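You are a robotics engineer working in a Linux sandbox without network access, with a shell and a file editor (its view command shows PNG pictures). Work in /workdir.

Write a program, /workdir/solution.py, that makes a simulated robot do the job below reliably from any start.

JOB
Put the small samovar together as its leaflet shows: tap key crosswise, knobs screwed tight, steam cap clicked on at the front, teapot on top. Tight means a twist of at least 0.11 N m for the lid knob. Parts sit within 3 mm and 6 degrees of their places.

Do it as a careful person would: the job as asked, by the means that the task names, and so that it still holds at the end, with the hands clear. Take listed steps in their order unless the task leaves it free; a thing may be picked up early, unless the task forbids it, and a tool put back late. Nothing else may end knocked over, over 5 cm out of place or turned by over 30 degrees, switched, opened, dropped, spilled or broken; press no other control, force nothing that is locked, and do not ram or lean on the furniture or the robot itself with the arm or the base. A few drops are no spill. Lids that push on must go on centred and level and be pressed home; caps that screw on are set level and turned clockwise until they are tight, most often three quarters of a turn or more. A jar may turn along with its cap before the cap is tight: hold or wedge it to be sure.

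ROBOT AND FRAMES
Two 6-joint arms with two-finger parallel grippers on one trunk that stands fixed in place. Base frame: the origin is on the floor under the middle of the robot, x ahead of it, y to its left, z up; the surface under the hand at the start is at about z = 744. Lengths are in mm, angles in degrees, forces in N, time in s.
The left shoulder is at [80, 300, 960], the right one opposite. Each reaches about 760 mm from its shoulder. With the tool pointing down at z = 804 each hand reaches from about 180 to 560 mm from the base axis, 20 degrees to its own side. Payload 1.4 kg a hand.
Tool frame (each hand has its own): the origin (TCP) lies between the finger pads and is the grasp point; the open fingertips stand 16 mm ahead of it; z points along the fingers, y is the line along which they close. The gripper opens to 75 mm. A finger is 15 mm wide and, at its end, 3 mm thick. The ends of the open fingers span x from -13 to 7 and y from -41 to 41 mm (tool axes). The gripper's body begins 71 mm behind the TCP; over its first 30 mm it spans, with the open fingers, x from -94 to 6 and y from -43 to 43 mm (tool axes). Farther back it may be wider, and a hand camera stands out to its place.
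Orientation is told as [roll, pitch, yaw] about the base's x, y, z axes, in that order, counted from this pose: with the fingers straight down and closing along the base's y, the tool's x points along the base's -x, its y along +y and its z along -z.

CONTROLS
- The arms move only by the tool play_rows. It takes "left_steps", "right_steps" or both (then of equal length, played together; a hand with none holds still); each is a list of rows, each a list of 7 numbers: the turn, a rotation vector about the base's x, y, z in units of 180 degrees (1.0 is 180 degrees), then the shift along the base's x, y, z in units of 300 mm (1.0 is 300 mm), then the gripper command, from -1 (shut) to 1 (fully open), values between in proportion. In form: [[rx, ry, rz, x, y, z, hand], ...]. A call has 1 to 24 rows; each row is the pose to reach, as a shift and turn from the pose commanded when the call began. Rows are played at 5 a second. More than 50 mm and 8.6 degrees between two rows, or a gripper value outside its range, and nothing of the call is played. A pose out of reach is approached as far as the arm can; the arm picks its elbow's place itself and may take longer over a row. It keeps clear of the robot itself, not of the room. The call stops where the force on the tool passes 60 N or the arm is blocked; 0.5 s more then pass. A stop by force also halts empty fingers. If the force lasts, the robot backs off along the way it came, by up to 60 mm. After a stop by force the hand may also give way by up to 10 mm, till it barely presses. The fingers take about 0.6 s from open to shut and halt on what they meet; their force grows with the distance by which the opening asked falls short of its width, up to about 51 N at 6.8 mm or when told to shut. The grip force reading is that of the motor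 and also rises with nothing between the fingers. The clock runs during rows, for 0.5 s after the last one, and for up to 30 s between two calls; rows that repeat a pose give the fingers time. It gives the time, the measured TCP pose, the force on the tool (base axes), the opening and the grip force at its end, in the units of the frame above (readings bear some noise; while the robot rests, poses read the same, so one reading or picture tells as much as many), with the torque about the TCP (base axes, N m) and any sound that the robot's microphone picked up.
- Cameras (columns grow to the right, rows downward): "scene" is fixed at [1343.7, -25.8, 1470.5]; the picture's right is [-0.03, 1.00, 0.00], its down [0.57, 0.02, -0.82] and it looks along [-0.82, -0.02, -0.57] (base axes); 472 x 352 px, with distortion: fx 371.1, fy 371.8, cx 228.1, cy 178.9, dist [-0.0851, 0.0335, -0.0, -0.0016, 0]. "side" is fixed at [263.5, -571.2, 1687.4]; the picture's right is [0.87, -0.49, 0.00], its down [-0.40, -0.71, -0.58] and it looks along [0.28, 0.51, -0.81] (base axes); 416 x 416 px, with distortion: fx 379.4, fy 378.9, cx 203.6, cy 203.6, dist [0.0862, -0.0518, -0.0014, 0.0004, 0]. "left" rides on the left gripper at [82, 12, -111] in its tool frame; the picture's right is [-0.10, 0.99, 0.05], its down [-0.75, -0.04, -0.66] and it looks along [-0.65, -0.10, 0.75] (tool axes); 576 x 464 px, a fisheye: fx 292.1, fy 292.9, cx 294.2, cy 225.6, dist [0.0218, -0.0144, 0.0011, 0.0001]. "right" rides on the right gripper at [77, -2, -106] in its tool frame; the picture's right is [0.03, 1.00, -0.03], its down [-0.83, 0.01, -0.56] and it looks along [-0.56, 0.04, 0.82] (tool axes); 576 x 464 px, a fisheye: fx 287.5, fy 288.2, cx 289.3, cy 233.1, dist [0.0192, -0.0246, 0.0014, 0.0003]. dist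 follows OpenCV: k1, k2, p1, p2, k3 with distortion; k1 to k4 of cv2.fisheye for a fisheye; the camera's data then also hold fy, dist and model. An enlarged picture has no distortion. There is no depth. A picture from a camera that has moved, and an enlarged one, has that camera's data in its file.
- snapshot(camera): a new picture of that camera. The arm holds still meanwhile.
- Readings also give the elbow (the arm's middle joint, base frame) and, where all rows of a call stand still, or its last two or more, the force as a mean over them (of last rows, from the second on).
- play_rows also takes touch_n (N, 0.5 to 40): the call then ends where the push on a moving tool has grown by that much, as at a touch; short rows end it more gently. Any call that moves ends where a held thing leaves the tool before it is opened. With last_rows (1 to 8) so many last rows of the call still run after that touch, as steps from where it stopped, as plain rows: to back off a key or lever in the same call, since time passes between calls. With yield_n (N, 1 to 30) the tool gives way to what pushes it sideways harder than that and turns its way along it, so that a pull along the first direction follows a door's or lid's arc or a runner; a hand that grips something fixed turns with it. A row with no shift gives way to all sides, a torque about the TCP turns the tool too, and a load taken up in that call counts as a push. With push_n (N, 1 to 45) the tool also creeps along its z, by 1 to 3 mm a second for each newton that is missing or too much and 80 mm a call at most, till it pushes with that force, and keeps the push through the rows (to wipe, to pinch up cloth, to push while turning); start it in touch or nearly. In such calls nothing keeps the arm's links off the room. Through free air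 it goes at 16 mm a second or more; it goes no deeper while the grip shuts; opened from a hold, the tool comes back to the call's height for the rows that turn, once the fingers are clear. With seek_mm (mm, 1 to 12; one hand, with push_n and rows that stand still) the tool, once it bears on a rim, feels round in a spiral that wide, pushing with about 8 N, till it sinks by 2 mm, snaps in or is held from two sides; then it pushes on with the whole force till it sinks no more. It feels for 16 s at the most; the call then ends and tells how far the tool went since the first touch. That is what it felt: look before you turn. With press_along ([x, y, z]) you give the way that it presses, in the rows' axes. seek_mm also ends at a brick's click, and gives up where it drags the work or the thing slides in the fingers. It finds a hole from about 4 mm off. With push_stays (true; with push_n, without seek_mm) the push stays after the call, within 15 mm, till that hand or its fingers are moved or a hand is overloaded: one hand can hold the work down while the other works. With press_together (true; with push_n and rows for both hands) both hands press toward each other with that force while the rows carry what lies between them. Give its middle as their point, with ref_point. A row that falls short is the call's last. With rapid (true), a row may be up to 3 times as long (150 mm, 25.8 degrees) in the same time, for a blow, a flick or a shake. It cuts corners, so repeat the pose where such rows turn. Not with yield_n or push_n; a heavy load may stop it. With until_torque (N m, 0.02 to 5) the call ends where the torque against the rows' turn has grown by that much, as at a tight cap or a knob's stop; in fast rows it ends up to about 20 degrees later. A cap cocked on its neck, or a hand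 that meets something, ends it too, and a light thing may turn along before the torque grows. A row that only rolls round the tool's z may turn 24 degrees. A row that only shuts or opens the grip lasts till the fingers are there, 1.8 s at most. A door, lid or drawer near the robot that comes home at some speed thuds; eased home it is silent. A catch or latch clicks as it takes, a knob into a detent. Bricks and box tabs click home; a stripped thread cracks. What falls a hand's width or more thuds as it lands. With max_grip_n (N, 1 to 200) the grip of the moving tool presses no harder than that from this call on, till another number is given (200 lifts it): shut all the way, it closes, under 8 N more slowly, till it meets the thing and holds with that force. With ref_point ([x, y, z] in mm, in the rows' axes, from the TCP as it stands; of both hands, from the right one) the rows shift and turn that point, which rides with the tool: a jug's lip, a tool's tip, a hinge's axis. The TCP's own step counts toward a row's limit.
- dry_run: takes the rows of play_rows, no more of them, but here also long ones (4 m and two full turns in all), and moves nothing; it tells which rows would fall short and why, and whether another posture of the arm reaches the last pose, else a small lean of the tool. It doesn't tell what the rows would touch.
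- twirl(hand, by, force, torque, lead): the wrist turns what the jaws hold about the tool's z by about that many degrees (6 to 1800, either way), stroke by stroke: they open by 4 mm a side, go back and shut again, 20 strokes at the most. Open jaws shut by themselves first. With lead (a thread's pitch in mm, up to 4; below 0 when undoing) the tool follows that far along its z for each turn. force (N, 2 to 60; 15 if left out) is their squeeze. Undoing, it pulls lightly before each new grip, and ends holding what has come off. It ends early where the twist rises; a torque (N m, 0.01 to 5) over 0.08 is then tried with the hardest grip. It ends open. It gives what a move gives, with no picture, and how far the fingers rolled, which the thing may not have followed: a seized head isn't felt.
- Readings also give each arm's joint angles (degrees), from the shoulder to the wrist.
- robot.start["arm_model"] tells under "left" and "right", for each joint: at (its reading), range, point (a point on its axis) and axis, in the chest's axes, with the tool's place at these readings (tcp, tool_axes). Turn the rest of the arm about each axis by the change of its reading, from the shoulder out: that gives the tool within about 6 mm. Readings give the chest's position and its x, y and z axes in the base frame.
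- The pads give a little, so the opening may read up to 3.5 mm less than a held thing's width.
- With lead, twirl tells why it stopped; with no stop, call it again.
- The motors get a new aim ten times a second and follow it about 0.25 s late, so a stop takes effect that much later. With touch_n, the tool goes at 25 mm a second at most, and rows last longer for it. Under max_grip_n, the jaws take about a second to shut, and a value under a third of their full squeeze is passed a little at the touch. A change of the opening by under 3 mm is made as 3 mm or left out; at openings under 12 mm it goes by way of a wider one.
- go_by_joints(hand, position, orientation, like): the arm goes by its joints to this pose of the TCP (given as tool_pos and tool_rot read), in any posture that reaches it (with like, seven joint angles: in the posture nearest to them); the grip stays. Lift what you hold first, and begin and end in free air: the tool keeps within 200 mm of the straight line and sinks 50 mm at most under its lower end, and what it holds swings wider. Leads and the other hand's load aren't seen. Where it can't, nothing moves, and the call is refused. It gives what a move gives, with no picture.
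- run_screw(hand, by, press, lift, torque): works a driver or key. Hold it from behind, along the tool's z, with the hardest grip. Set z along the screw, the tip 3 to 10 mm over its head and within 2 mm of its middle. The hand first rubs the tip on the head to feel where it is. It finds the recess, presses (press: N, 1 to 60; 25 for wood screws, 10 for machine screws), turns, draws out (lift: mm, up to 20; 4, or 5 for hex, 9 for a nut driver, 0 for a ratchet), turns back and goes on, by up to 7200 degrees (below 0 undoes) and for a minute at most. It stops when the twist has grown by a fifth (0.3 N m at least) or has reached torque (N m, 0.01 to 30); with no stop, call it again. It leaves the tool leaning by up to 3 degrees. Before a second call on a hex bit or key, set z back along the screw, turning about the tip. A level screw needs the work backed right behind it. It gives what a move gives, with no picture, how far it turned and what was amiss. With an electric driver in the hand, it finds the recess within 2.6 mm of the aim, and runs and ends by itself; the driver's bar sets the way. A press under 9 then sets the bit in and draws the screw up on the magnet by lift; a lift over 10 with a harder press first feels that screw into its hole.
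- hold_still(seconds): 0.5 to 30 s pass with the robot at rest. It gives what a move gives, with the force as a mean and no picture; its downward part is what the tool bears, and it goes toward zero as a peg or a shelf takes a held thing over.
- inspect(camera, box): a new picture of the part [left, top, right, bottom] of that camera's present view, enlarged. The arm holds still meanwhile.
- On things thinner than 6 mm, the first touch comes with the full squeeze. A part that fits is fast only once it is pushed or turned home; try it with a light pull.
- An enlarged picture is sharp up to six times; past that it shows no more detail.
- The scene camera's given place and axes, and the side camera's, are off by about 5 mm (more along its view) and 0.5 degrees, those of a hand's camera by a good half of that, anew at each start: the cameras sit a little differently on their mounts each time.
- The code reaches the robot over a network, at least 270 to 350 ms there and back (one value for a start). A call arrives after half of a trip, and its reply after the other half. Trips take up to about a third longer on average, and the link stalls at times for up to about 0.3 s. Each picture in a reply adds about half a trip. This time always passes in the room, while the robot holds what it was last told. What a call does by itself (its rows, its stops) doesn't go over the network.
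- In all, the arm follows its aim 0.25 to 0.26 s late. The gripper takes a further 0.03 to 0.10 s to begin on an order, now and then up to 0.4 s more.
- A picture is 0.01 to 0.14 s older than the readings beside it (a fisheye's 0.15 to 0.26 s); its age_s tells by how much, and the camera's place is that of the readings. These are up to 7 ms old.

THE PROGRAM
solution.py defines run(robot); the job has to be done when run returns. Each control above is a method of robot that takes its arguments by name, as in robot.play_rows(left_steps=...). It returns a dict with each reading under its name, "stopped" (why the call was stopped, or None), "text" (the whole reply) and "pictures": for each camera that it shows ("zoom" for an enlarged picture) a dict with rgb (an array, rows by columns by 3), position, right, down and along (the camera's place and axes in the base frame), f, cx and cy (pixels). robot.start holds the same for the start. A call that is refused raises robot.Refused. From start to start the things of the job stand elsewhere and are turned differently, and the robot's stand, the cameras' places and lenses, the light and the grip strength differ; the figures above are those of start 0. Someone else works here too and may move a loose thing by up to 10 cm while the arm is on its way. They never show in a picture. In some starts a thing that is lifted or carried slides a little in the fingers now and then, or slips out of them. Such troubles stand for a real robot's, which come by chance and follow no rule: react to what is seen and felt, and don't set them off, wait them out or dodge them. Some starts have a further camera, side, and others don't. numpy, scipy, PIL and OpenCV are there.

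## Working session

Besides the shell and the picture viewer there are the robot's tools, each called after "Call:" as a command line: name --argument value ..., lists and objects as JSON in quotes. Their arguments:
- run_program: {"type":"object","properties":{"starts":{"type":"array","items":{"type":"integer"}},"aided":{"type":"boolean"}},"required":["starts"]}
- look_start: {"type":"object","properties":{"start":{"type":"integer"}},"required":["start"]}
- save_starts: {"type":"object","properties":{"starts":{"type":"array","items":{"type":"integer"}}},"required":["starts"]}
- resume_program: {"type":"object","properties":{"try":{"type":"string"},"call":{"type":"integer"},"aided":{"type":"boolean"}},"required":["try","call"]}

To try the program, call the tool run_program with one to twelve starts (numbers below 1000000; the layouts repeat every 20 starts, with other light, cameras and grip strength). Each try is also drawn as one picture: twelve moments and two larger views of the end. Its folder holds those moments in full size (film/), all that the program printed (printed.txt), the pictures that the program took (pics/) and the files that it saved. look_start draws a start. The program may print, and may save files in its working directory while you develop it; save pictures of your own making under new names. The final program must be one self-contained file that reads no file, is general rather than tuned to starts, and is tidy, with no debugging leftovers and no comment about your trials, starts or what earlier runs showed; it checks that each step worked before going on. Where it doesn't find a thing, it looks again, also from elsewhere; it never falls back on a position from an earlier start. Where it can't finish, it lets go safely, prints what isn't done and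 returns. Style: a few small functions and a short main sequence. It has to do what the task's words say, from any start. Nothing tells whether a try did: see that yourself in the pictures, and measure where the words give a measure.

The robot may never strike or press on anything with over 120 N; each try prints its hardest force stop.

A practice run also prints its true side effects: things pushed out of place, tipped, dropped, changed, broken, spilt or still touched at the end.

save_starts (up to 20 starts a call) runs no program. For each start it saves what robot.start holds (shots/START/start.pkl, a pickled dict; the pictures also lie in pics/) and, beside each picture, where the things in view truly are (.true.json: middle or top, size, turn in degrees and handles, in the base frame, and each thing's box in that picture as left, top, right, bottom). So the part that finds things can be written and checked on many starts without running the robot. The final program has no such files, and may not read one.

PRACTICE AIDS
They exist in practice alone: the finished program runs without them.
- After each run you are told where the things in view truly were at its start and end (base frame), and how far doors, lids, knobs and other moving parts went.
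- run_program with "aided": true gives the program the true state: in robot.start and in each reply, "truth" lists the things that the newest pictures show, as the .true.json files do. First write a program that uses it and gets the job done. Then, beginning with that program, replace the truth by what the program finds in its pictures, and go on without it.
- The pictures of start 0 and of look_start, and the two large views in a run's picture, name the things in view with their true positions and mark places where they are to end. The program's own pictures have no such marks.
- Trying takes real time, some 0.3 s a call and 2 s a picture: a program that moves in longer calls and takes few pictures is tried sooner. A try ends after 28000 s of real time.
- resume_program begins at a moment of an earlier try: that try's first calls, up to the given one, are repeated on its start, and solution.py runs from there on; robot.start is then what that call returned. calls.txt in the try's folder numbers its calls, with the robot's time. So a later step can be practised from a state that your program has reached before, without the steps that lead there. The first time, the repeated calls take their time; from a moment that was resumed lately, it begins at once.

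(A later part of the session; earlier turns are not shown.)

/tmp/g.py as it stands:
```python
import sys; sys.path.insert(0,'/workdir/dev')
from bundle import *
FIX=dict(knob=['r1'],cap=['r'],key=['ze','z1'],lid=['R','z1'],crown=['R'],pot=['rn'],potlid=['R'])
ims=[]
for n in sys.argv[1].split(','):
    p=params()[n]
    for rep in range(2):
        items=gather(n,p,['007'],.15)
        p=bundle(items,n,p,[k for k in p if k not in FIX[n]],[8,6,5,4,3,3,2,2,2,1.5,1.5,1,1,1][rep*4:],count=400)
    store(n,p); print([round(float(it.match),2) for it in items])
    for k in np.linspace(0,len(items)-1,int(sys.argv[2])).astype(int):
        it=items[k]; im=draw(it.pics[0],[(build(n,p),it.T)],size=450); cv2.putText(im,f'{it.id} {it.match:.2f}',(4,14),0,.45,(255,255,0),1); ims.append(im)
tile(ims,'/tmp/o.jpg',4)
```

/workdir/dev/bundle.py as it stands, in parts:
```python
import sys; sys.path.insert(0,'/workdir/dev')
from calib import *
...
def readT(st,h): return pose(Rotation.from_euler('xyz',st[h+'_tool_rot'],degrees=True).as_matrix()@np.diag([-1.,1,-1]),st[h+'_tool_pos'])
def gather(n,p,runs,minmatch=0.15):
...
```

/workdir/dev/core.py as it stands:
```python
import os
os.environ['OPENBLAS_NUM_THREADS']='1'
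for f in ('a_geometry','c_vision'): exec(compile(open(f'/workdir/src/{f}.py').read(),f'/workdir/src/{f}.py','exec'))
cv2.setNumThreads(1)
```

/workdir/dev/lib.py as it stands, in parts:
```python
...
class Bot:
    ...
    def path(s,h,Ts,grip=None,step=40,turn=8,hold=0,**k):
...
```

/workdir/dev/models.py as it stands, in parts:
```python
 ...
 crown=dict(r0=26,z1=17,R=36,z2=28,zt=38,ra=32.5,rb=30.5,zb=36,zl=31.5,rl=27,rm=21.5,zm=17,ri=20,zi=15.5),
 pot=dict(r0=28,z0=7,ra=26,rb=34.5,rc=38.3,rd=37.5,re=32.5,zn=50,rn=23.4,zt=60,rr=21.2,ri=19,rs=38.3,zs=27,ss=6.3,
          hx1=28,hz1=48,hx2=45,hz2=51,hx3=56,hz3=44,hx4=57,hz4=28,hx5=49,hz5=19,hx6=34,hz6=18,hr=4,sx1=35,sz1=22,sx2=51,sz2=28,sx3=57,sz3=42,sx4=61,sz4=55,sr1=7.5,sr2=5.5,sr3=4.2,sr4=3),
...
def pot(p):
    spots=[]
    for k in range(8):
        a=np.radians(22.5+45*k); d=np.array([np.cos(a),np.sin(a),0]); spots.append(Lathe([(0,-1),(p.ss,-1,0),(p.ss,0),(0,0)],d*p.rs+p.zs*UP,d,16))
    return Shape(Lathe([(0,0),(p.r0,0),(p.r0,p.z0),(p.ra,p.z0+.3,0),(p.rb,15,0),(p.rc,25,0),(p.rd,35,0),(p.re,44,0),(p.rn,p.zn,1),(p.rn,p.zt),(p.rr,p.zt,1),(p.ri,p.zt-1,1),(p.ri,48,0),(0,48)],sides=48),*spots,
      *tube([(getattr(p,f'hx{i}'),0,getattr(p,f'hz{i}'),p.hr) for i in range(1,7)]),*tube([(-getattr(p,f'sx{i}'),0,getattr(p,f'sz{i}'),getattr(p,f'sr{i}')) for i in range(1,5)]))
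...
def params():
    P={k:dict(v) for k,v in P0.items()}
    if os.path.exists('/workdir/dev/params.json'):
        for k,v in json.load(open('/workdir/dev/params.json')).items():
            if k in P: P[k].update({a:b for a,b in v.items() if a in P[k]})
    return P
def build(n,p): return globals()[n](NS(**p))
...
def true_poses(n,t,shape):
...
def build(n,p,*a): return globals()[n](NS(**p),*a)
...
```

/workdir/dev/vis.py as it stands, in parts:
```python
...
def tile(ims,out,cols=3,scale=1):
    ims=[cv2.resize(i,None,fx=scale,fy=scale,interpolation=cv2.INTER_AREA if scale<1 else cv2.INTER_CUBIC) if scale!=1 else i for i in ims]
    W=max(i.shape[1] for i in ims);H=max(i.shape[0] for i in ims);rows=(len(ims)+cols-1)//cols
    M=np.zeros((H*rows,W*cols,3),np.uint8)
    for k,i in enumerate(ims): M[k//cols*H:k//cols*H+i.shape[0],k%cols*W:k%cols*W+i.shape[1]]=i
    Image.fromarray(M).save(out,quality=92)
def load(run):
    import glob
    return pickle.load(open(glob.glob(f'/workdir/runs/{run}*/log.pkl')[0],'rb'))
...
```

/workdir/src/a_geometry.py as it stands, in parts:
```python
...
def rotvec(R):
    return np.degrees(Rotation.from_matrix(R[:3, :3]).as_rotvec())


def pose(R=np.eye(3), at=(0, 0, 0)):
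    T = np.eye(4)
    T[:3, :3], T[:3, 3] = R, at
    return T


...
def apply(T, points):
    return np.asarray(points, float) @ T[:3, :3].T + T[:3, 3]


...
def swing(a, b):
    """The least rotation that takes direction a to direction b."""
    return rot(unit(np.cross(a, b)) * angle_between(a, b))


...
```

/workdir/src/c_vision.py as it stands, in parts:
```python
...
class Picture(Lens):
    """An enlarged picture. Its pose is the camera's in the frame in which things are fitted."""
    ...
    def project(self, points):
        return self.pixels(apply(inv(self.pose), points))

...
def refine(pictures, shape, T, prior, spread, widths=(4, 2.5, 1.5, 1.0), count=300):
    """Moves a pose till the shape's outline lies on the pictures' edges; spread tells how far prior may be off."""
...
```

View /tmp/o.jpg

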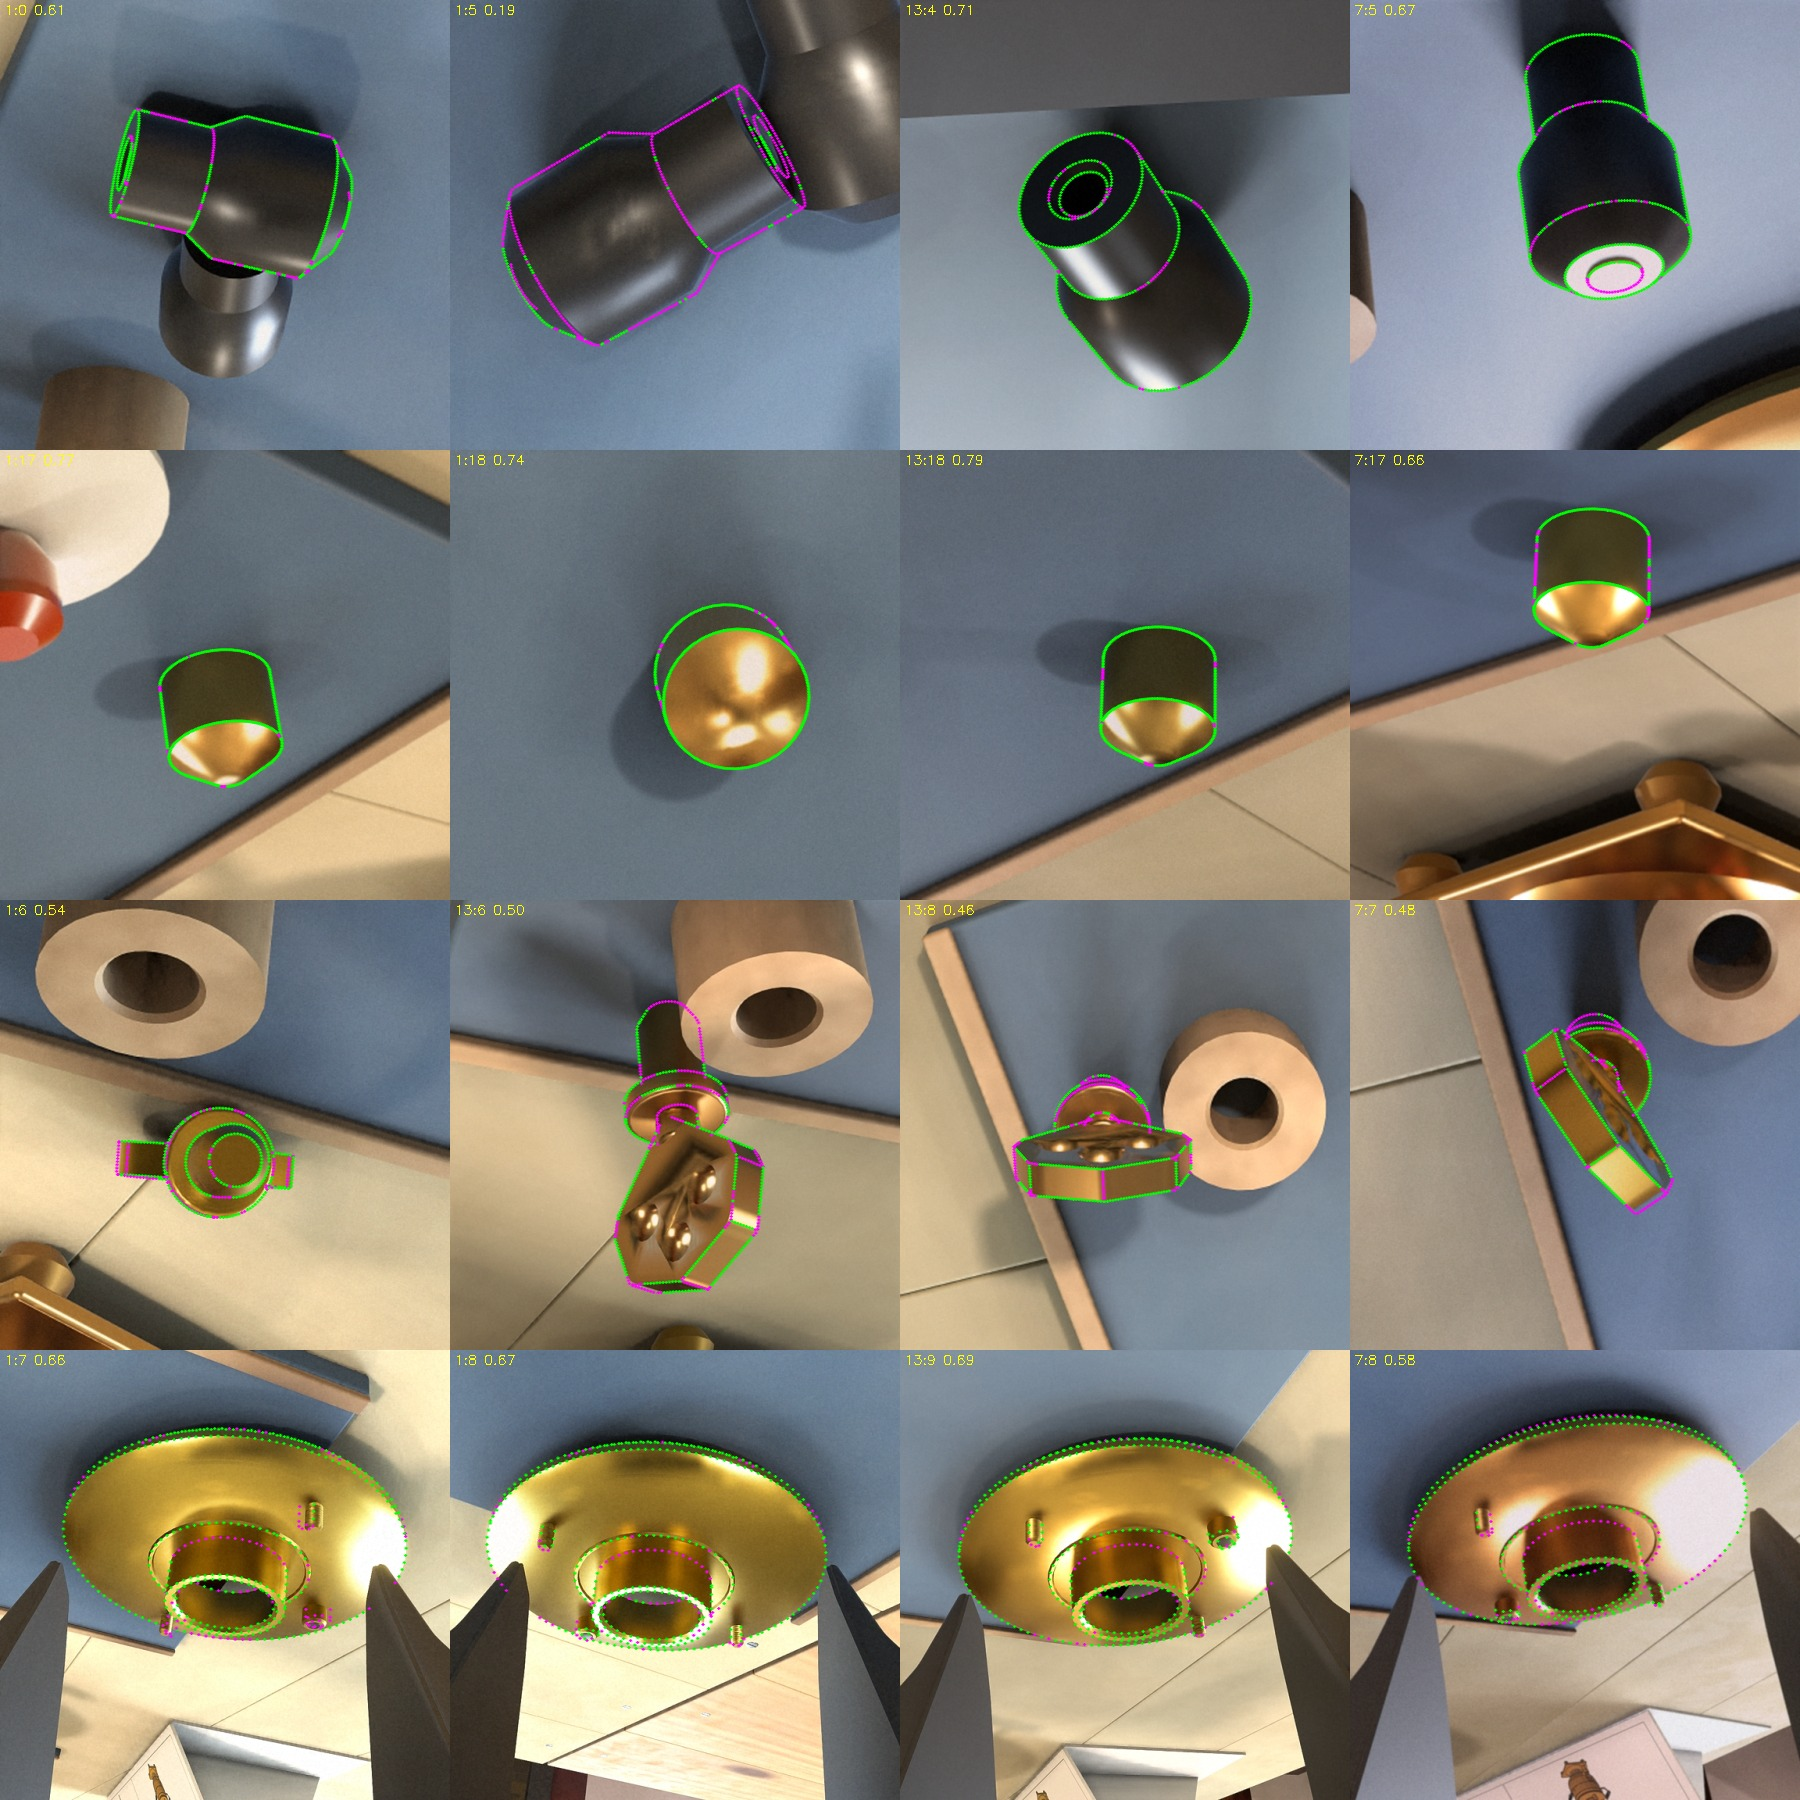

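```bash
cd /workdir; python - <<'E'
import json
d=json.load(open('dev/params.json')); d['knob']={k:round(v*11.3/11.72,3) for k,v in d['knob'].items()}; json.dump(d,open('dev/params.json','w'))
E
python /tmp/g.py crown,pot,potlid 4
```

```text
crown match 0.680 3 / 3 r0=24.69 z1=15.94 z2=28.74 zt=37.85 ra=32.41 rb=30.39 zb=35.75 zl=30.93 rl=26.44 rm=21.50(1.5) zm=17.00(1.5) ri=21.25(0.4) zi=15.86(0.3)
crown match 0.685 3 / 3 r0=24.65 z1=15.94 z2=28.76 zt=37.87 ra=32.41 rb=30.39 zb=35.77(0.2) zl=30.96(0.2) rl=26.44 rm=21.50(1.5) zm=17.00(1.5) ri=21.34(0.4) zi=15.83(0.3)
[0.71, 0.62, 0.73]
pot match 0.366 6 / 6 r0=28.10(0.3) z0=7.75(0.2) ra=26.29(1.1) rb=35.27(0.3) rc=39.63(0.2) rd=37.56(0.2) re=33.07(0.3) zn=49.73(0.3) zt=60.58(0.3) rr=21.63 ri=19.70 rs=38.49(0.2) zs=26.91(0.3) ss=6.48(0.2) hx1=28.63(0.5) hz1=47.46(0.5) hx2=45.35(0.8) hz2=50.87(0.5) hx3=56.91(0.6) hz3=44.34(0.7) hx4=57.49(0.5) hz4=28.17(0.9) hx5=49.11(1.0) hz5=19.02(0.7) hx6=34.00(1.5) hz6=18.04(0.8) hr=3.75 sx1=35.04(1.4) sz1=21.83(1.1) sx2=51.57(0.7) sz2=28.06(0.8) sx3=56.55(0.8) sz3=42.17(1.1) sx4=60.74(1.1) sz4=55.11(1.3) sr1=7.23(0.7) sr2=5.38(0.3) sr3=4.05(0.3) sr4=2.73(0.6)
pot match 0.352 6 / 6 r0=28.14(0.3) z0=7.78(0.2) ra=26.42(1.3) rb=35.37(0.3) rc=39.80(0.2) rd=37.58(0.2) re=33.10(0.3) zn=49.74(0.3) zt=60.86(0.3) rr=21.63 ri=19.80 rs=38.46(0.2) zs=26.79(0.3) ss=6.51(0.2) hx1=28.98(0.4) hz1=47.37(0.4) hx2=45.39(0.7) hz2=51.17(0.5) hx3=57.92(0.5) hz3=44.38(0.8) hx4=58.05(0.5) hz4=28.15(0.9) hx5=49.18(0.9) hz5=19.24(0.7) hx6=34.01(1.5) hz6=17.95(1.1) hr=3.74 sx1=35.05(1.5) sz1=21.80(1.2) sx2=51.92(0.7) sz2=28.19(0.9) sx3=56.63(0.8) sz3=42.27(0.9) sx4=60.74(1.2) sz4=55.38(0.9) sr1=7.23(0.8) sr2=5.35(0.3) sr3=4.09(0.3) sr4=2.88(0.7)
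[0.33, 0.37, 0.34, 0.47, 0.27, 0.32]
potlid match 0.591 4 / 4 r0=19.02(0.2) z1=7.10(0.2) z2=9.13(0.2) zm=13.50(1.5) rk0=5.54 zk0=15.71(0.3) rk=7.39 zk1=23.60(0.2) zk2=26.98(0.2) rk3=3.93 zt=30.07(0.2)
potlid match 0.588 4 / 4 r0=19.13(0.2) z1=7.16(0.2) z2=9.19(0.2) zm=13.50(1.5) rk0=5.55 zk0=15.77(0.3) rk=7.39 zk1=23.67(0.2) zk2=27.04(0.2) rk3=3.93 zt=30.13(0.2)
[0.59, 0.59, 0.57, 0.6]
```

View /tmp/o.jpg

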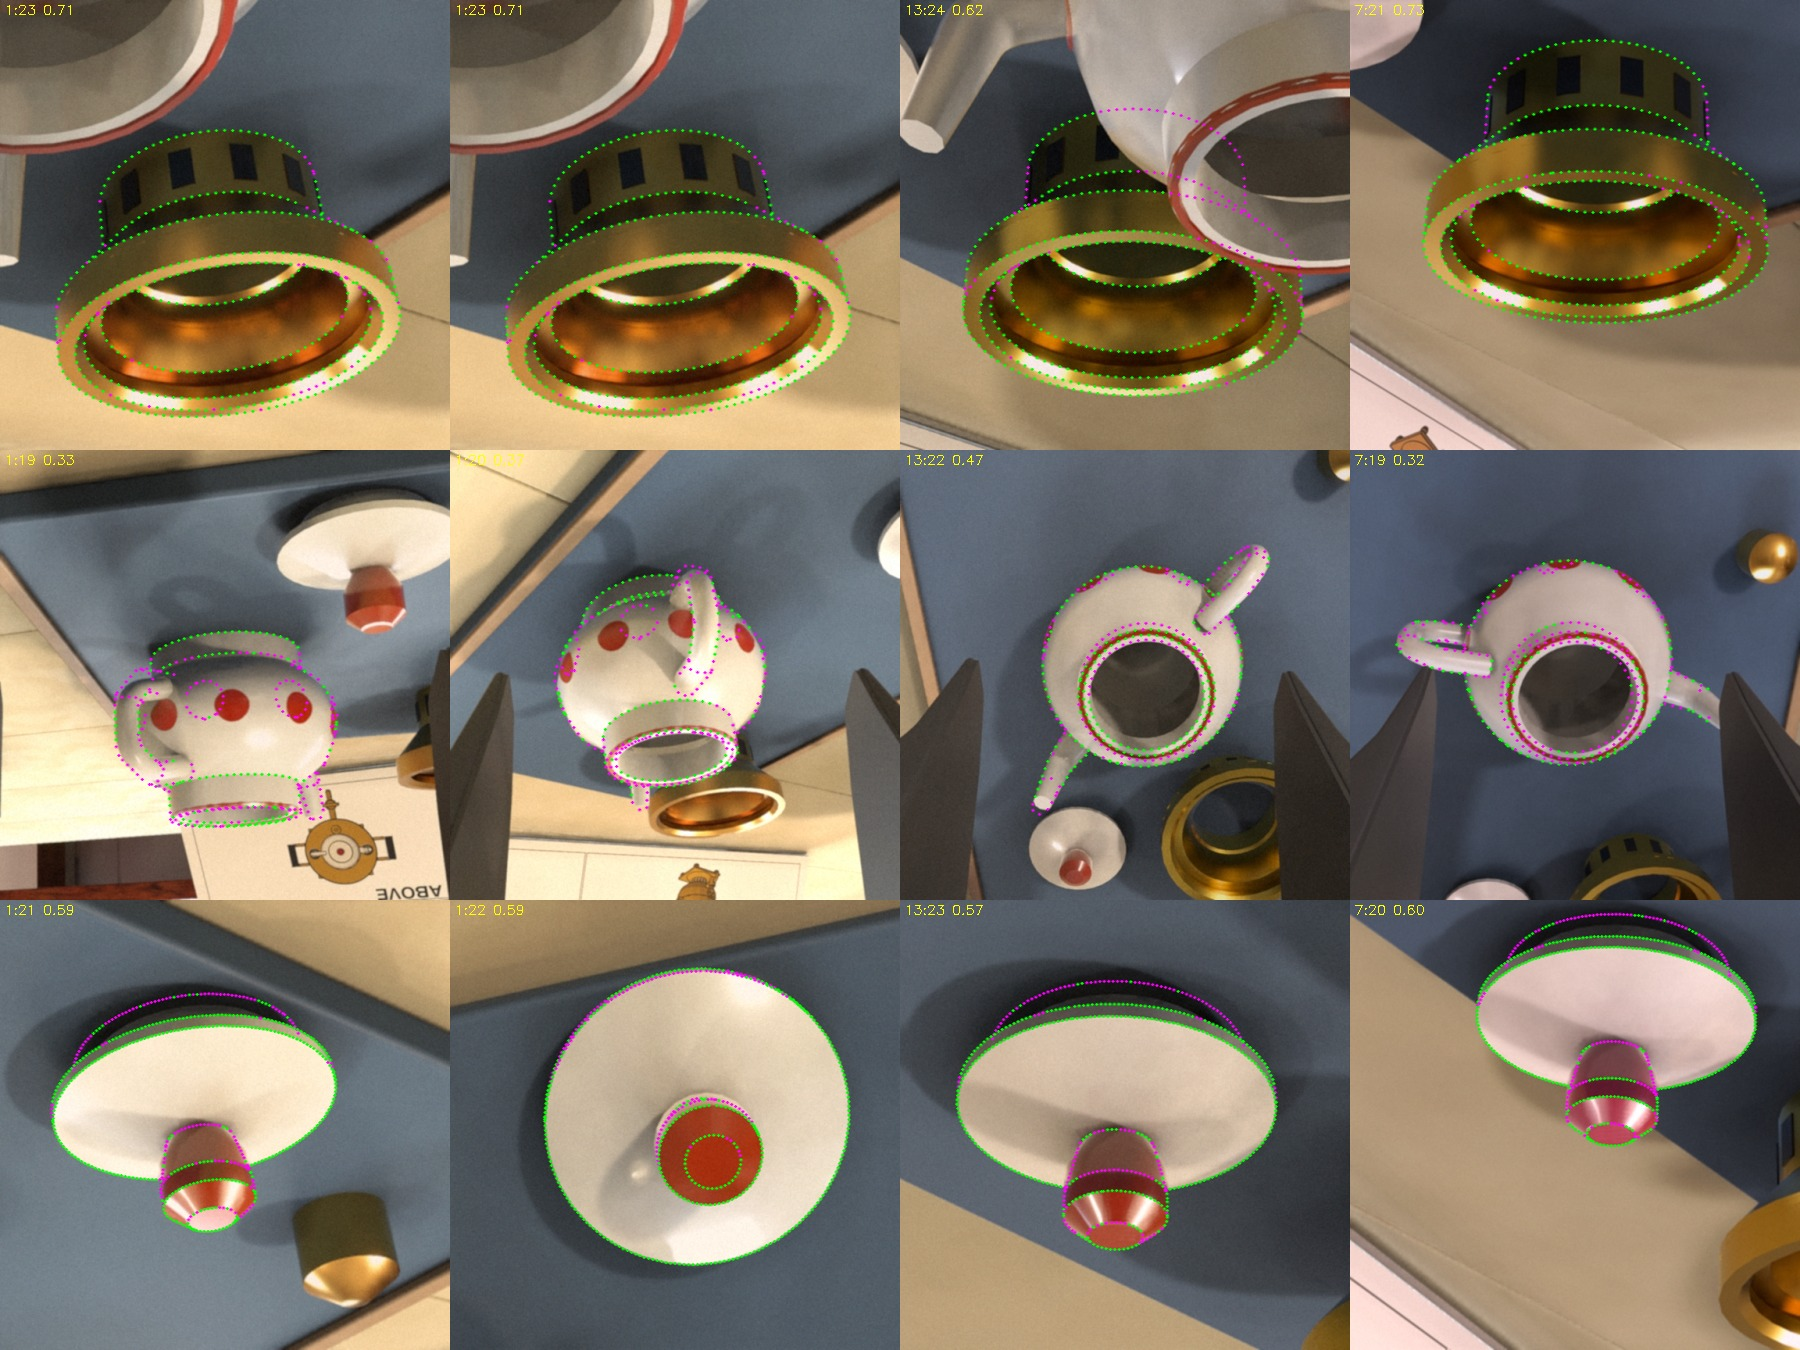

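```bash
cd /workdir; cat > /tmp/g2.py <<'E'
import sys; sys.path.insert(0,'/workdir/dev')
from bundle import *
p=params()['pot']; items=gather('pot',p,['007'],.15); ims=[]
for it in items:
    a=np.radians(np.arange(0,360,.25)); z=np.arange(62,0,-.5); r=np.interp(z,[0,7.7,15,25,35,44,49.7,61],[28,28,35.3,39.3,37.6,33,23.4,23.4])
    Q=np.stack([r[:,None]*np.cos(a),r[:,None]*np.sin(a),z[:,None]+0*a],-1); pic=it.pics[0]
    uv=pic.project(apply(it.T,Q)).astype(np.float32); im=cv2.remap(pic.rgb,uv,None,cv2.INTER_LINEAR)
    eye=apply(inv(it.T),pic.pose[:3,3]); im[:,(np.cos(a)*eye[0]+np.sin(a)*eye[1])<30]//=4
    for d in range(0,360,30): cv2.putText(im,str(d),(d*4,12),0,.4,(0,255,255)); im[:8,d*4]=(0,255,255)
    ims.append(im)
tile(ims,'/tmp/o.jpg',1)
E
python /tmp/g2.py
```

```text
(no output)
```

View /tmp/o.jpg

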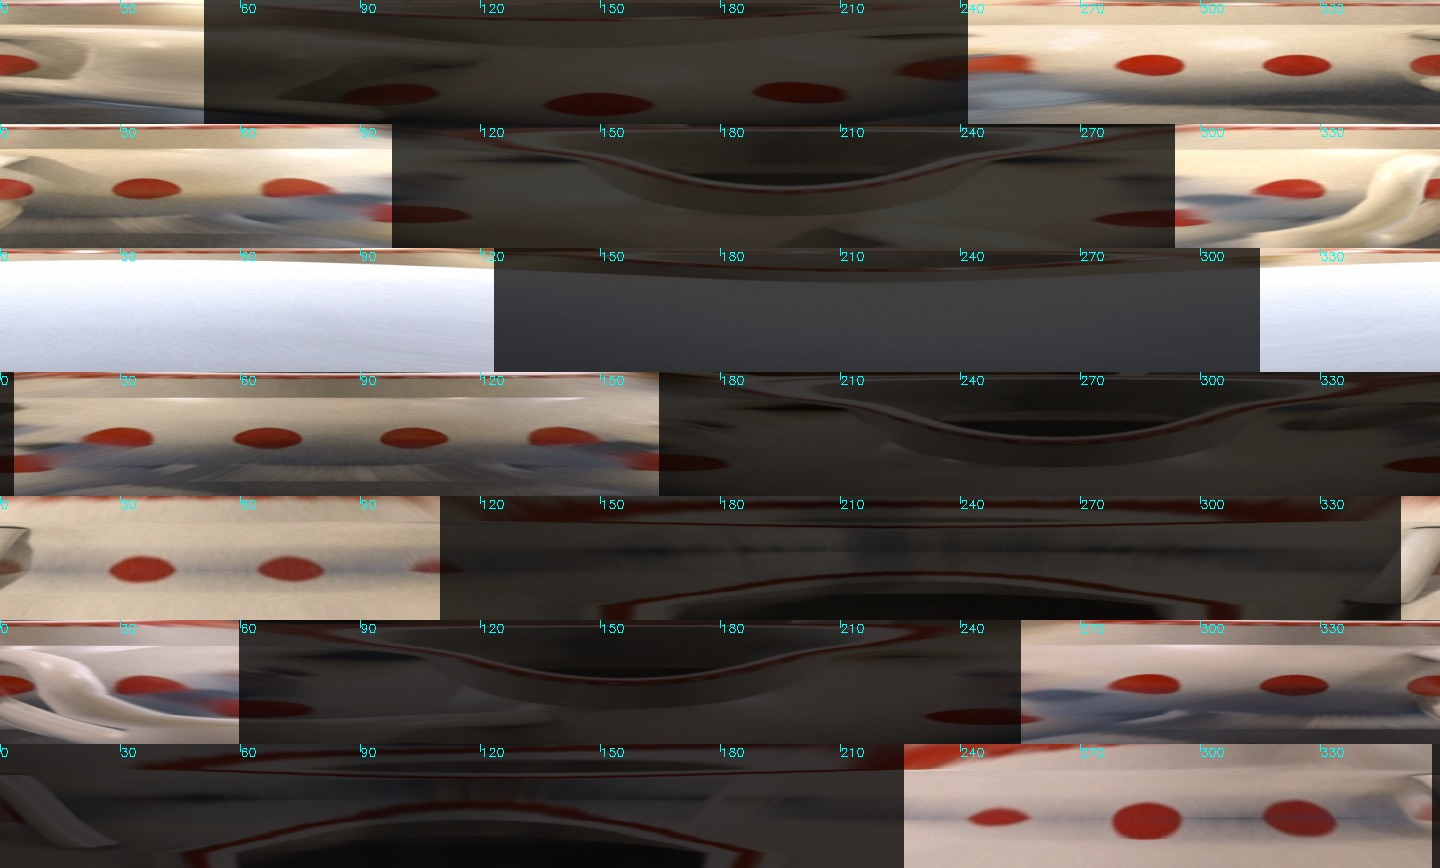

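```bash
cd /workdir; python - <<'E'
s=open('/workdir/dev/models.py').read()
s=s.replace("for k in range(8):\n        a=np.radians(22.5+45*k)","for k in range(10):\n        a=np.radians(36*k)")
s=s.replace("(p.rb,15,0),(p.rc,25,0),(p.rd,35,0),(p.re,44,0)","(p.rb,p.zb,0),(p.rc,p.zc,0),(p.rd,p.zd,0),(p.re,p.ze,0)").replace("pot=dict(r0=28,","pot=dict(zb=15,zc=25,zd=35,ze=44,r0=28,")
open('/workdir/dev/models.py','w').write(s)
import json
d=json.load(open('dev/params.json')); d['pot'].update(zs=29.5,ss=5.7,rs=39.2); json.dump(d,open('dev/params.json','w'))
E
sed -i "s/pot=\['rn'\]/pot=['rn','z0']/" /tmp/g.py; python /tmp/g.py pot 4 | tail -2
```

```text
pot match 0.408 6 / 6 zb=16.63(0.7) zc=25.58(0.7) zd=35.80(1.2) ze=42.39(0.5) r0=28.00(0.3) ra=26.97(0.5) rb=36.23(0.5) rc=39.79(0.2) rd=37.42(0.4) re=34.63(0.4) zn=49.65(0.2) zt=61.33(0.3) rr=21.59 ri=19.76 rs=38.42(0.2) zs=29.10(0.3) ss=5.66(0.2) hx1=29.21(0.8) hz1=46.59(0.6) hx2=46.40(0.8) hz2=50.32(0.5) hx3=58.36(0.5) hz3=44.40(0.7) hx4=58.40(0.5) hz4=29.32(0.7) hx5=48.73(1.0) hz5=19.80(0.8) hx6=34.03(1.5) hz6=17.72(0.9) hr=3.77 sx1=35.05(1.5) sz1=21.80(1.3) sx2=51.62(0.7) sz2=28.75(0.9) sx3=55.86(0.7) sz3=42.49(1.2) sx4=59.63(1.0) sz4=55.10(0.5) sr1=7.29(0.7) sr2=5.46(0.3) sr3=4.32(0.3) sr4=3.62(0.4)
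[0.36, 0.44, 0.43, 0.35, 0.43, 0.44]
```

View /tmp/o.jpg

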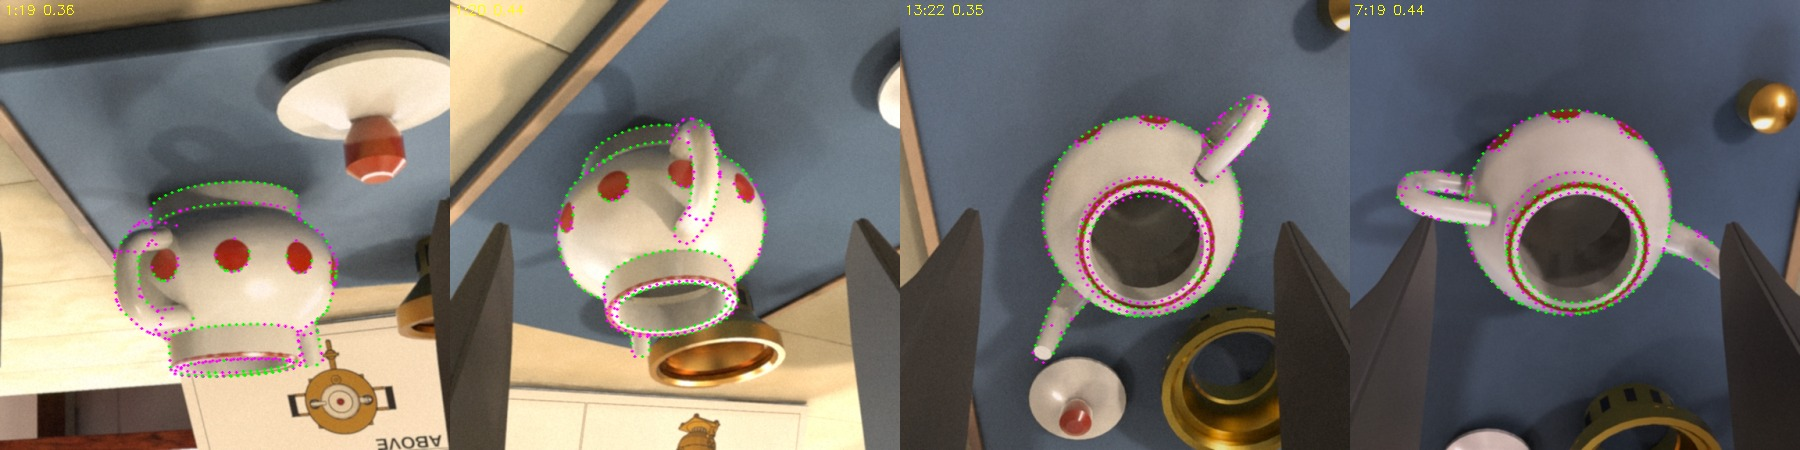

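```bash
cd /workdir; python - <<'E'
import json
d=json.load(open('dev/params.json')); d['pot']={k:round(v*.982,3) for k,v in d['pot'].items()}; json.dump(d,open('dev/params.json','w'))
E
cat > /tmp/g2.py <<'E'
import sys; sys.path.insert(0,'/workdir/dev')
from bundle import *
np.set_printoptions(suppress=True,precision=1,linewidth=200)
P=params(); rows=[]
for n in ('body','lid','crown','pot','potlid','knob','cap'):
    s=build(n,P[n])
    for it in gather(n,P[n],['007'],.33):
        e=it.e; h=e['cam']
        if it.t['tilt']>2: continue
        Tt=true_poses(n,it.t,s)[0]
        if n=='body': Tt[:3,3]=np.r_[(np.array(it.t['centre'])-Tt[:3,:3]@[0,-31.2,0])[:2],Tt[2,3]]
        if h not in HANDS: print(it.id,h,gap(it.T,Tt)); continue
        R=Tt[:3,:3]@it.T[:3,:3].T if n=='body' else swing(it.T[:3,2],UP)
        D=pose(R,Tt[:3,3]-R@it.T[:3,3]); T=readT(e['st'],h); g=gap(T,D@T)
        rows.append((it.id.split(':')[0],h,int(it.id.split(':')[1]),n,g,T[:3,:3].T@g[3:],np.array(e['st'][h+'_joint angles'])[[0,1,3,4,5,6]].round(),gap(it.T,Tt)[:3]))
for r in sorted(rows,key=lambda r:r[:3]): print(*r)
E
python /tmp/g2.py
```

```text
1:32 scene [-8.2 -6.3  8.3  0.1  0.2 -0.2]
1:33 side [ 5.3  0.3  9.   0.1 -0.  -0.1]
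13:33 scene [-6.6 12.  -1.3  0.4  0.2  0.1]
13:34 side [ 0.6  4.4  7.  -0.1  0.2  0.2]
7:30 scene [-10.8   4.2   2.7   0.2   0.2  -0.2]
1 left 7 lid [ 5.  -3.5 -2.9 -1.9  2.9  0. ] [ 3.1  0.4 -1.5] [-20.  33.  95.  43.  67. -68.] [ 0.7 -6.4 -3.4]
1 left 8 lid [-3.2  7.  -6.5  0.1  0.6 -0. ] [-0.4  0.3  0.2] [  6.  26. 107.  31. 111.  53.] [-4.   7.1 -7. ]
1 left 12 body [ 3.2  9.8 -8.4  0.5  3.   1.7] [-0.3  2.8 -2. ] [ 37. -20. 145.  15.  94.   5.] [ -1.4  15.6 -17.3]
1 right 17 cap [ 2.2 -4.9 -3.8  1.2  4.2  0. ] [-3.6  1.8  1.7] [  3.  10. 127.  26.  72. -44.] [-4.1 -3.1 -6.6]
1 right 18 cap [ 3.1 -6.5  1.8 -0.5  3.4  0. ] [0.5 3.4 0.1] [16. 55. 60. 79. 86. 15.] [-2.6 -7.3  0.7]
1 right 19 pot [  0.3  -4.8 -15.3   2.3   2.5  -0. ] [-1.7  2.5  1.5] [  6.  -5. 154. -10.  94.   4.] [ -2.5  -2.1 -22.1]
1 right 20 pot [-0.7 -1.  -5.4  3.   3.3 -0. ] [-4.  -0.2  1.9] [ -9.  31.  96.  40.  68. -56.] [-6.1  3.9 -4.8]
1 right 21 potlid [ 3.   0.6 -2.9  2.3  3.7  0. ] [-3.9  0.6  1.8] [-11.  10. 126.  32.  68. -59.] [-2.9  4.3 -3.2]
1 right 22 potlid [ 2.4 -4.8  4.3  0.3  3.2  0. ] [-0.3  3.2 -0.1] [ 8. 48. 72. 75. 88.  8.] [-3.4 -4.3  3.4]
1 right 23 crown [-0.8 -6.6 -3.7  1.1  4.3  0. ] [-3.6  1.9  1.6] [  7.  43.  79.  40.  74. -41.] [-6.9 -5.  -6.3]
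1 right 27 body [  1.3 -15.6 -11.8  -1.1   3.5  -0.8] [-0.1  3.6  1.1] [ 48.  -8. 136.  13. 101.  13.] [ -5.8 -20.6 -23.5]
13 left 9 lid [ 0.3  0.3 -2.1 -0.5  1.4  0. ] [ 1.3  0.5 -0.6] [-26.  32.  95.  47.  66. -74.] [-1.8 -0.5 -2.9]
13 left 10 body [-4.1  5.  -2.   0.2  1.2  1.3] [ 0.2  0.6 -1.7] [ -3.   4. 113.  51.  57. -69.] [-4.3  6.8 -3.8]
13 right 18 cap [ 3.3 -1.5 -2.3 -1.7  0.2 -0. ] [ 0.9  1.5 -0.4] [ 24. -12. 147.  23.  80. -23.] [ 3.  -4.4 -5.5]
13 right 19 cap [ 6.3 -4.7 -4.8 -0.6  0.1 -0. ] [0.6 0.1 0.2] [32. 27. 84. 82. 82. 31.] [ 5.9 -6.8 -5. ]
13 right 21 pot [ 1.2  1.7 -3.1 -0.6 -0.1 -0. ] [ 0.4  0.3 -0.2] [ 11.  12. 127.  21.  75. -36.] [ 1.3  0.9 -3.5]
13 right 22 pot [ 4.6 -3.4 -0.7 -0.7  1.5  0. ] [0.6 1.5 0.2] [17. 50. 62. 82. 86. 16.] [ 1.6 -4.8 -1.1]
13 right 23 potlid [ 1.   3.1 -1.1 -1.   0.7  0. ] [ 0.1  1.2 -0. ] [  2.  28. 104.  32.  72. -44.] [-0.   1.7 -3.1]
13 right 24 crown [ 0.3 -1.3 -1.1 -1.5  0.4 -0. ] [ 0.6  1.4 -0.3] [ 13.  23. 110.  27.  75. -35.] [-0.3 -3.6 -3.5]
13 right 25 body [ 3.7 -5.2 -2.8 -1.6 -0.3  1.8] [-0.3  1.4 -2. ] [ 29.   9. 110.  34.  68. -35.] [-1.  -8.5 -7.5]
13 right 28 body [ 4.3 -9.8 -3.2 -2.8 -0.7  1.9] [ 0.8  0.8 -3.2] [ 60.   1. 126.  16. 109.  23.] [  2.7 -12.4  -6.4]
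7 left 3 knob [-0.1 -9.   0.6  0.4 -2.1  0. ] [-1.7 -1.1  0.8] [-25. -15. 148.  40.  66. -74.] [ 3.6 -8.3  2.5]
7 left 4 knob [ 4.4 -7.2  0.8  0.3 -1.5  0. ] [-0.6 -1.4  0.3] [ -3. -30. 158.  29.  81. -19.] [ 7.1 -6.7  2.4]
7 left 5 knob [ 4.7 -7.5  0.8  0.2 -1.6  0. ] [-0.6 -1.4  0.3] [ -2. -29. 157.  29.  82. -18.] [ 7.3 -7.1  2.5]
7 left 8 lid [-2.3 -9.1  2.2  0.4 -1.5 -0. ] [-1.3 -0.7  0.6] [-10.  18. 115.  35.  69. -58.] [ 0.3 -8.5  3.5]
7 left 9 body [-3.5 -3.   3.1 -0.3 -2.1 -1.9] [-0.4 -1.   2.6] [ 22.  -1. 122.  34.  65. -42.] [-2.2 -5.6  5.8]
7 left 12 body [-4.  -4.5  2.   0.4 -1.3 -2.2] [ 0.6 -0.9  2.4] [ 58. -14. 141.  16. 107.  21.] [-3.9 -9.1  4.8]
7 right 17 cap [ 2.7  4.4  4.1  1.3 -3.3  0. ] [ 1.5 -3.1 -0.7] [ -2. -19. 153.  30.  70. -49.] [8.3 6.6 9.5]
7 right 18 pot [ 2.  -0.9  1.7  1.6 -5.  -0. ] [ 2.6 -4.4 -1.2] [-16.  -4. 140.  34.  68. -64.] [10.7  1.9  8.1]
7 right 19 pot [ 1.2 -3.2 -3.8  2.8 -1.8  0. ] [-2.7 -1.8 -0.7] [ 4. 31. 98. 66. 89.  4.] [ 4.6  2.  -3.2]
7 right 20 potlid [ 1.3 -1.   5.1  0.8 -4.2 -0. ] [ 2.4 -3.4 -1.1] [-18.  25. 105.  40.  67. -66.] [ 8.9  0.5 11.1]
7 right 21 crown [ 0.9 -1.9  5.3  1.5 -3.7  0. ] [ 1.7 -3.5 -0.8] [ -4.  21. 114.  30.  70. -52.] [ 6.9  0.5 10.3]
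7 right 22 body [-0.1  0.3  5.8  2.1 -3.5  2. ] [ 1.  -3.2 -3.1] [ 10.  -3. 123.  41.  60. -55.] [ 6.1  9.1 14.6]
7 right 25 body [-8.8  2.1  3.3  1.5 -1.5  2.4] [-2.  -2.  -1.5] [ 45. -29. 150.  20. 100.  12.] [-8.3 13.1  9.7]
```

```bash
cd /workdir; cat > src/d_arm.py <<'E'


# ---------------------------------------------------------------- arms

DOWN = np.diag([-1.0, 1.0, -1.0])
LIMITS = np.array([[-148, -88, 22, -88, 2, -118], [173, 118, 175, 88, 178, 118]])
UPPER_ARM, FOREARM, WRIST, HAND_LENGTH, HAND_OFFSET = 264.0, 252.2, 74.0, 166.3, 44.0


def side_of(hand):
    return 1 if hand == "left" else -1


def joints_for(hand, T):
    """The six joint angles that bring a hand to the poses T, and how many degrees they keep from their limits."""
    side, x, z = side_of(hand), T[..., :3, 0], T[..., :3, 2]
    wrist = T[..., :3, 3] - HAND_OFFSET * x - HAND_LENGTH * z - [60, 300 * side, 960]
    swivel = np.arctan2(wrist[..., 1], wrist[..., 0])
    out = np.stack([np.cos(swivel), np.sin(swivel), 0 * swivel], -1)
    across = np.cross(UP, out)
    pitch = np.arctan2(-z[..., 2], (z * out).sum(-1))
    r, h = (wrist * out).sum(-1) - WRIST * np.cos(pitch) - 20, wrist[..., 2] + WRIST * np.sin(pitch)
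    elbow = np.arccos(np.clip((r * r + h * h - UPPER_ARM ** 2 - FOREARM ** 2) / (2 * UPPER_ARM * FOREARM), -1, 1))
    lift = np.arctan2(h, r) + np.arctan2(FOREARM * np.sin(elbow), UPPER_ARM + FOREARM * np.cos(elbow))
    hinge = -out * np.sin(pitch)[..., None] - UP * np.cos(pitch)[..., None]
    roll = np.arctan2((np.cross(hinge, x) * z).sum(-1), (hinge * x).sum(-1))
    lean = np.arcsin(np.clip((z * across).sum(-1), -1, 1))
    q = np.degrees(np.stack([-side * swivel, -lift, elbow, pitch + lift - elbow, side * lean, -side * roll], -1))
    q += [0, 90, 13.76, -13.76, 90, 0]
    return q, np.minimum(q - LIMITS[0], LIMITS[1] - q).min(-1)


def links_at(hand, q):
    """The places of the elbow and the two wrist joints, and the tool's pose, at these joint angles."""
    side = side_of(hand)
    R = rot([0, 0, -side * q[0]])
    points = [np.array([60, 300 * side, 960]) + 20 * R[:, 0]]
    for angle, length in (q[1] - 90, UPPER_ARM), (q[2] - 13.76, FOREARM), (q[3] + 13.76, WRIST):
        R = R @ rot([0, angle, 0])
        points.append(points[-1] + length * R[:, 0])
    R = R @ rot([0, 0, side * (q[4] - 90)]) @ rot([0, 90, 0]) @ rot([0, 0, -side * q[5]])
    return points[1:], pose(R, points[-1] + R @ [HAND_OFFSET, 0, HAND_LENGTH])
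E
cat > /tmp/g2.py <<'E'
import sys; sys.path.insert(0,'/workdir/dev')
from bundle import *
exec(open('/workdir/src/d_arm.py').read())
from scipy.optimize import least_squares
np.set_printoptions(suppress=True,precision=1,linewidth=200)
P=params(); D={}
fs=build('fingers',P['fingers']); M={}
for i in (1,7,13):
    st=pickle.load(open(f'/workdir/shots/{i}/start.pkl','rb'))
    for h in HANDS:
        T=readT(st,h); f=refine([Picture(st['pictures'][h])],fs,T,T,[3,3,3,.2,.2,.2],(6,4,3,2,1,.7)); M[str(i),h]=inv(T)@f.pose
err=[]
for n in ('body','lid','crown','pot','potlid','knob','cap'):
    s=build(n,P[n])
    for it in gather(n,P[n],['007'],.33):
        e=it.e; h=e['cam']
        if it.t['tilt']>2 or h not in HANDS: continue
        Tt=true_poses(n,it.t,s)[0]
        if n=='body': Tt[:3,3]=np.r_[(np.array(it.t['centre'])-Tt[:3,:3]@[0,-31.2,0])[:2],Tt[2,3]]
        T=readT(e['st'],h); k=it.id.split(':')[0],h; q=joints_for(h,T)[0]
        err.append(np.r_[q-np.array(e['st'][h+'_joint angles'])[[0,1,3,4,5,6]],gap(T,links_at(h,q)[1])])
        D.setdefault(k,[]).append((n,q,inv(T@M[k])@it.T,Tt))
print(np.abs(err).max(0))
for k,L in D.items():
    def res(d,raw=False):
        o=[]
        for n,q,X,Tt in L:
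            F=links_at(k[1],q+d)[1]@X; r=rotvec(Tt[:3,:3]@F[:3,:3].T) if n=='body' else rotvec(swing(F[:3,2],UP))
            o.append(np.r_[Tt[:3,3]-F[:3,3],r])
        return np.array(o) if raw else np.r_[(np.array(o)/[2,2,2,.5,.5,.5]).ravel(),d/3]
    d=least_squares(res,np.zeros(6)).x; print(k,'offsets',d)
    for (n,q,_,_),r in zip(L,res(d,1)): print('   ',n,r,q.round())
E
python /tmp/g2.py
```

```text
[0.1 0.1 0.2 0.2 0.1 0.1 0.  0.  0.  0.  0.  0. ]
('1', 'left') offsets [-0.3  1.1 -0.4  1.6 -0.   2.3]
    body [ 0.7  7.1 -6.2  0.2  0.5 -0.5] [ 37. -20. 145.  15.  95.   5.]
    lid [ 6.1 -3.4  3.2 -0.8  0.1  0. ] [-20.  33.  95.  43.  67. -68.]
    lid [ 4.3 -1.   0.4  0.4 -1.1  0. ] [  7.  26. 107.  31. 111.  53.]
('1', 'right') offsets [-1.2  2.1 -2.2  3.3 -1.5  1.5]
    body [  0.3 -10.8  -7.5  -0.3  -0.1   0.7] [ 48.  -8. 136.  13. 101.  13.]
    crown [ 1.2  1.8  3.1 -0.2  0.3  0. ] [  7.  43.  79.  40.  74. -41.]
    pot [ 3.3  2.3 -6.8  0.5 -0.9  0. ] [  6.  -5. 154. -10.  95.   4.]
    pot [ 2.4  6.2  0.9  0.7 -0.3  0. ] [ -9.  31.  96.  40.  69. -56.]
    potlid [ 2.6  4.7 -1.7 -0.   0.2  0. ] [-11.  10. 126.  32.  68. -59.]
    potlid [ 7.1 -0.5  4.5 -0.2 -0.3  0. ] [ 8. 48. 71. 75. 88.  8.]
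    cap [ 1.3 -0.2 -2.3 -0.3  0.3  0. ] [  3.  10. 127.  25.  72. -44.]
    cap [ 7.3 -1.3  2.5 -0.6 -0.1  0. ] [16. 55. 59. 79. 86. 15.]
('13', 'left') offsets [ 0.2  0.5 -0.2  0.6  0.5  1.5]
    body [-0.8  2.8  0.  -0.1 -0.2  0.1] [ -3.   4. 113.  51.  57. -69.]
    lid [ 1.8 -1.9 -0.1 -0.4  0.1  0. ] [-26.  32.  95.  47.  66. -75.]
('13', 'right') offsets [ 0.1  0.6 -0.2  0.6  0.7 -2.3]
    body [-1.5 -4.1 -0.8 -0.1  0.2  0.2] [ 29.   9. 110.  34.  68. -35.]
    body [-1.1 -4.  -2.3 -0.3 -0.   0.5] [ 60.   1. 126.  16. 109.  23.]
    crown [-0.3 -0.5  1.5 -0.   0.2  0. ] [ 13.  23. 110.  27.  75. -35.]
    pot [ 0.5  4.3 -0.   0.9 -0.4  0. ] [ 11.  12. 127.  21.  75. -36.]
    pot [ 2.8  2.1  2.5 -0.4  0.6  0. ] [17. 50. 62. 82. 86. 16.]
    potlid [0.5 3.7 1.7 0.3 0.3 0. ] [  3.  28. 104.  32.  72. -44.]
    cap [ 2.7 -0.7 -1.7 -0.1  0.1  0. ] [ 24. -12. 147.  23.  80. -23.]
    cap [ 6.  -0.  -1.6 -0.1 -0.5  0. ] [32. 27. 84. 82. 82. 31.]
('7', 'left') offsets [-0.1 -1.   1.  -0.9 -0.6 -2.4]
    body [-0.8  3.9 -0.8  0.1 -0.2  0.4] [ 22.  -1. 122.  34.  65. -42.]
    body [-4.7 -0.2 -0.3  0.2 -0.4  0. ] [ 58. -14. 141.  16. 107.  21.]
    lid [-1.5  0.6 -1.6  0.2  0.2  0. ] [-10.  18. 115.  35.  69. -58.]
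    knob [ 1.2  0.1  0.6 -0.1 -0.4  0. ] [-25. -15. 148.  40.  66. -74.]
    knob [ 1.5 -0.2  1.1 -0.2 -0.3  0. ] [ -3. -30. 158.  29.  81. -19.]
    knob [ 1.8 -0.5  1.2 -0.2 -0.3  0. ] [ -2. -29. 157.  29.  82. -18.]
('7', 'right') offsets [-1.1 -2.1  2.1 -2.3 -2.7 -2.9]
    body [-3.5 -1.4  0.7 -0.1 -0.2 -0.1] [ 10.  -3. 123.  41.  60. -55.]
    body [-8.9  2.6  4.1  0.  -0.4 -0.4] [ 46. -29. 149.  20. 100.  12.]
    crown [-1.  -2.5 -1.4 -0.  -0.3  0. ] [ -4.  21. 114.  30.  69. -52.]
    pot [ 0.7 -2.9  1.1  0.6 -1.1  0. ] [-16.  -4. 140.  34.  68. -64.]
    pot [-1.3 -2.2 -4.5 -0.7  0.4  0. ] [ 4. 31. 97. 67. 89.  4.]
    potlid [-0.5 -1.5 -1.8 -0.1 -0.3  0. ] [-18.  24. 105.  40.  67. -66.]
    cap [ 0.8 -0.7  3.4 -0.3  0.1  0. ] [ -2. -19. 153.  30.  71. -49.]
```

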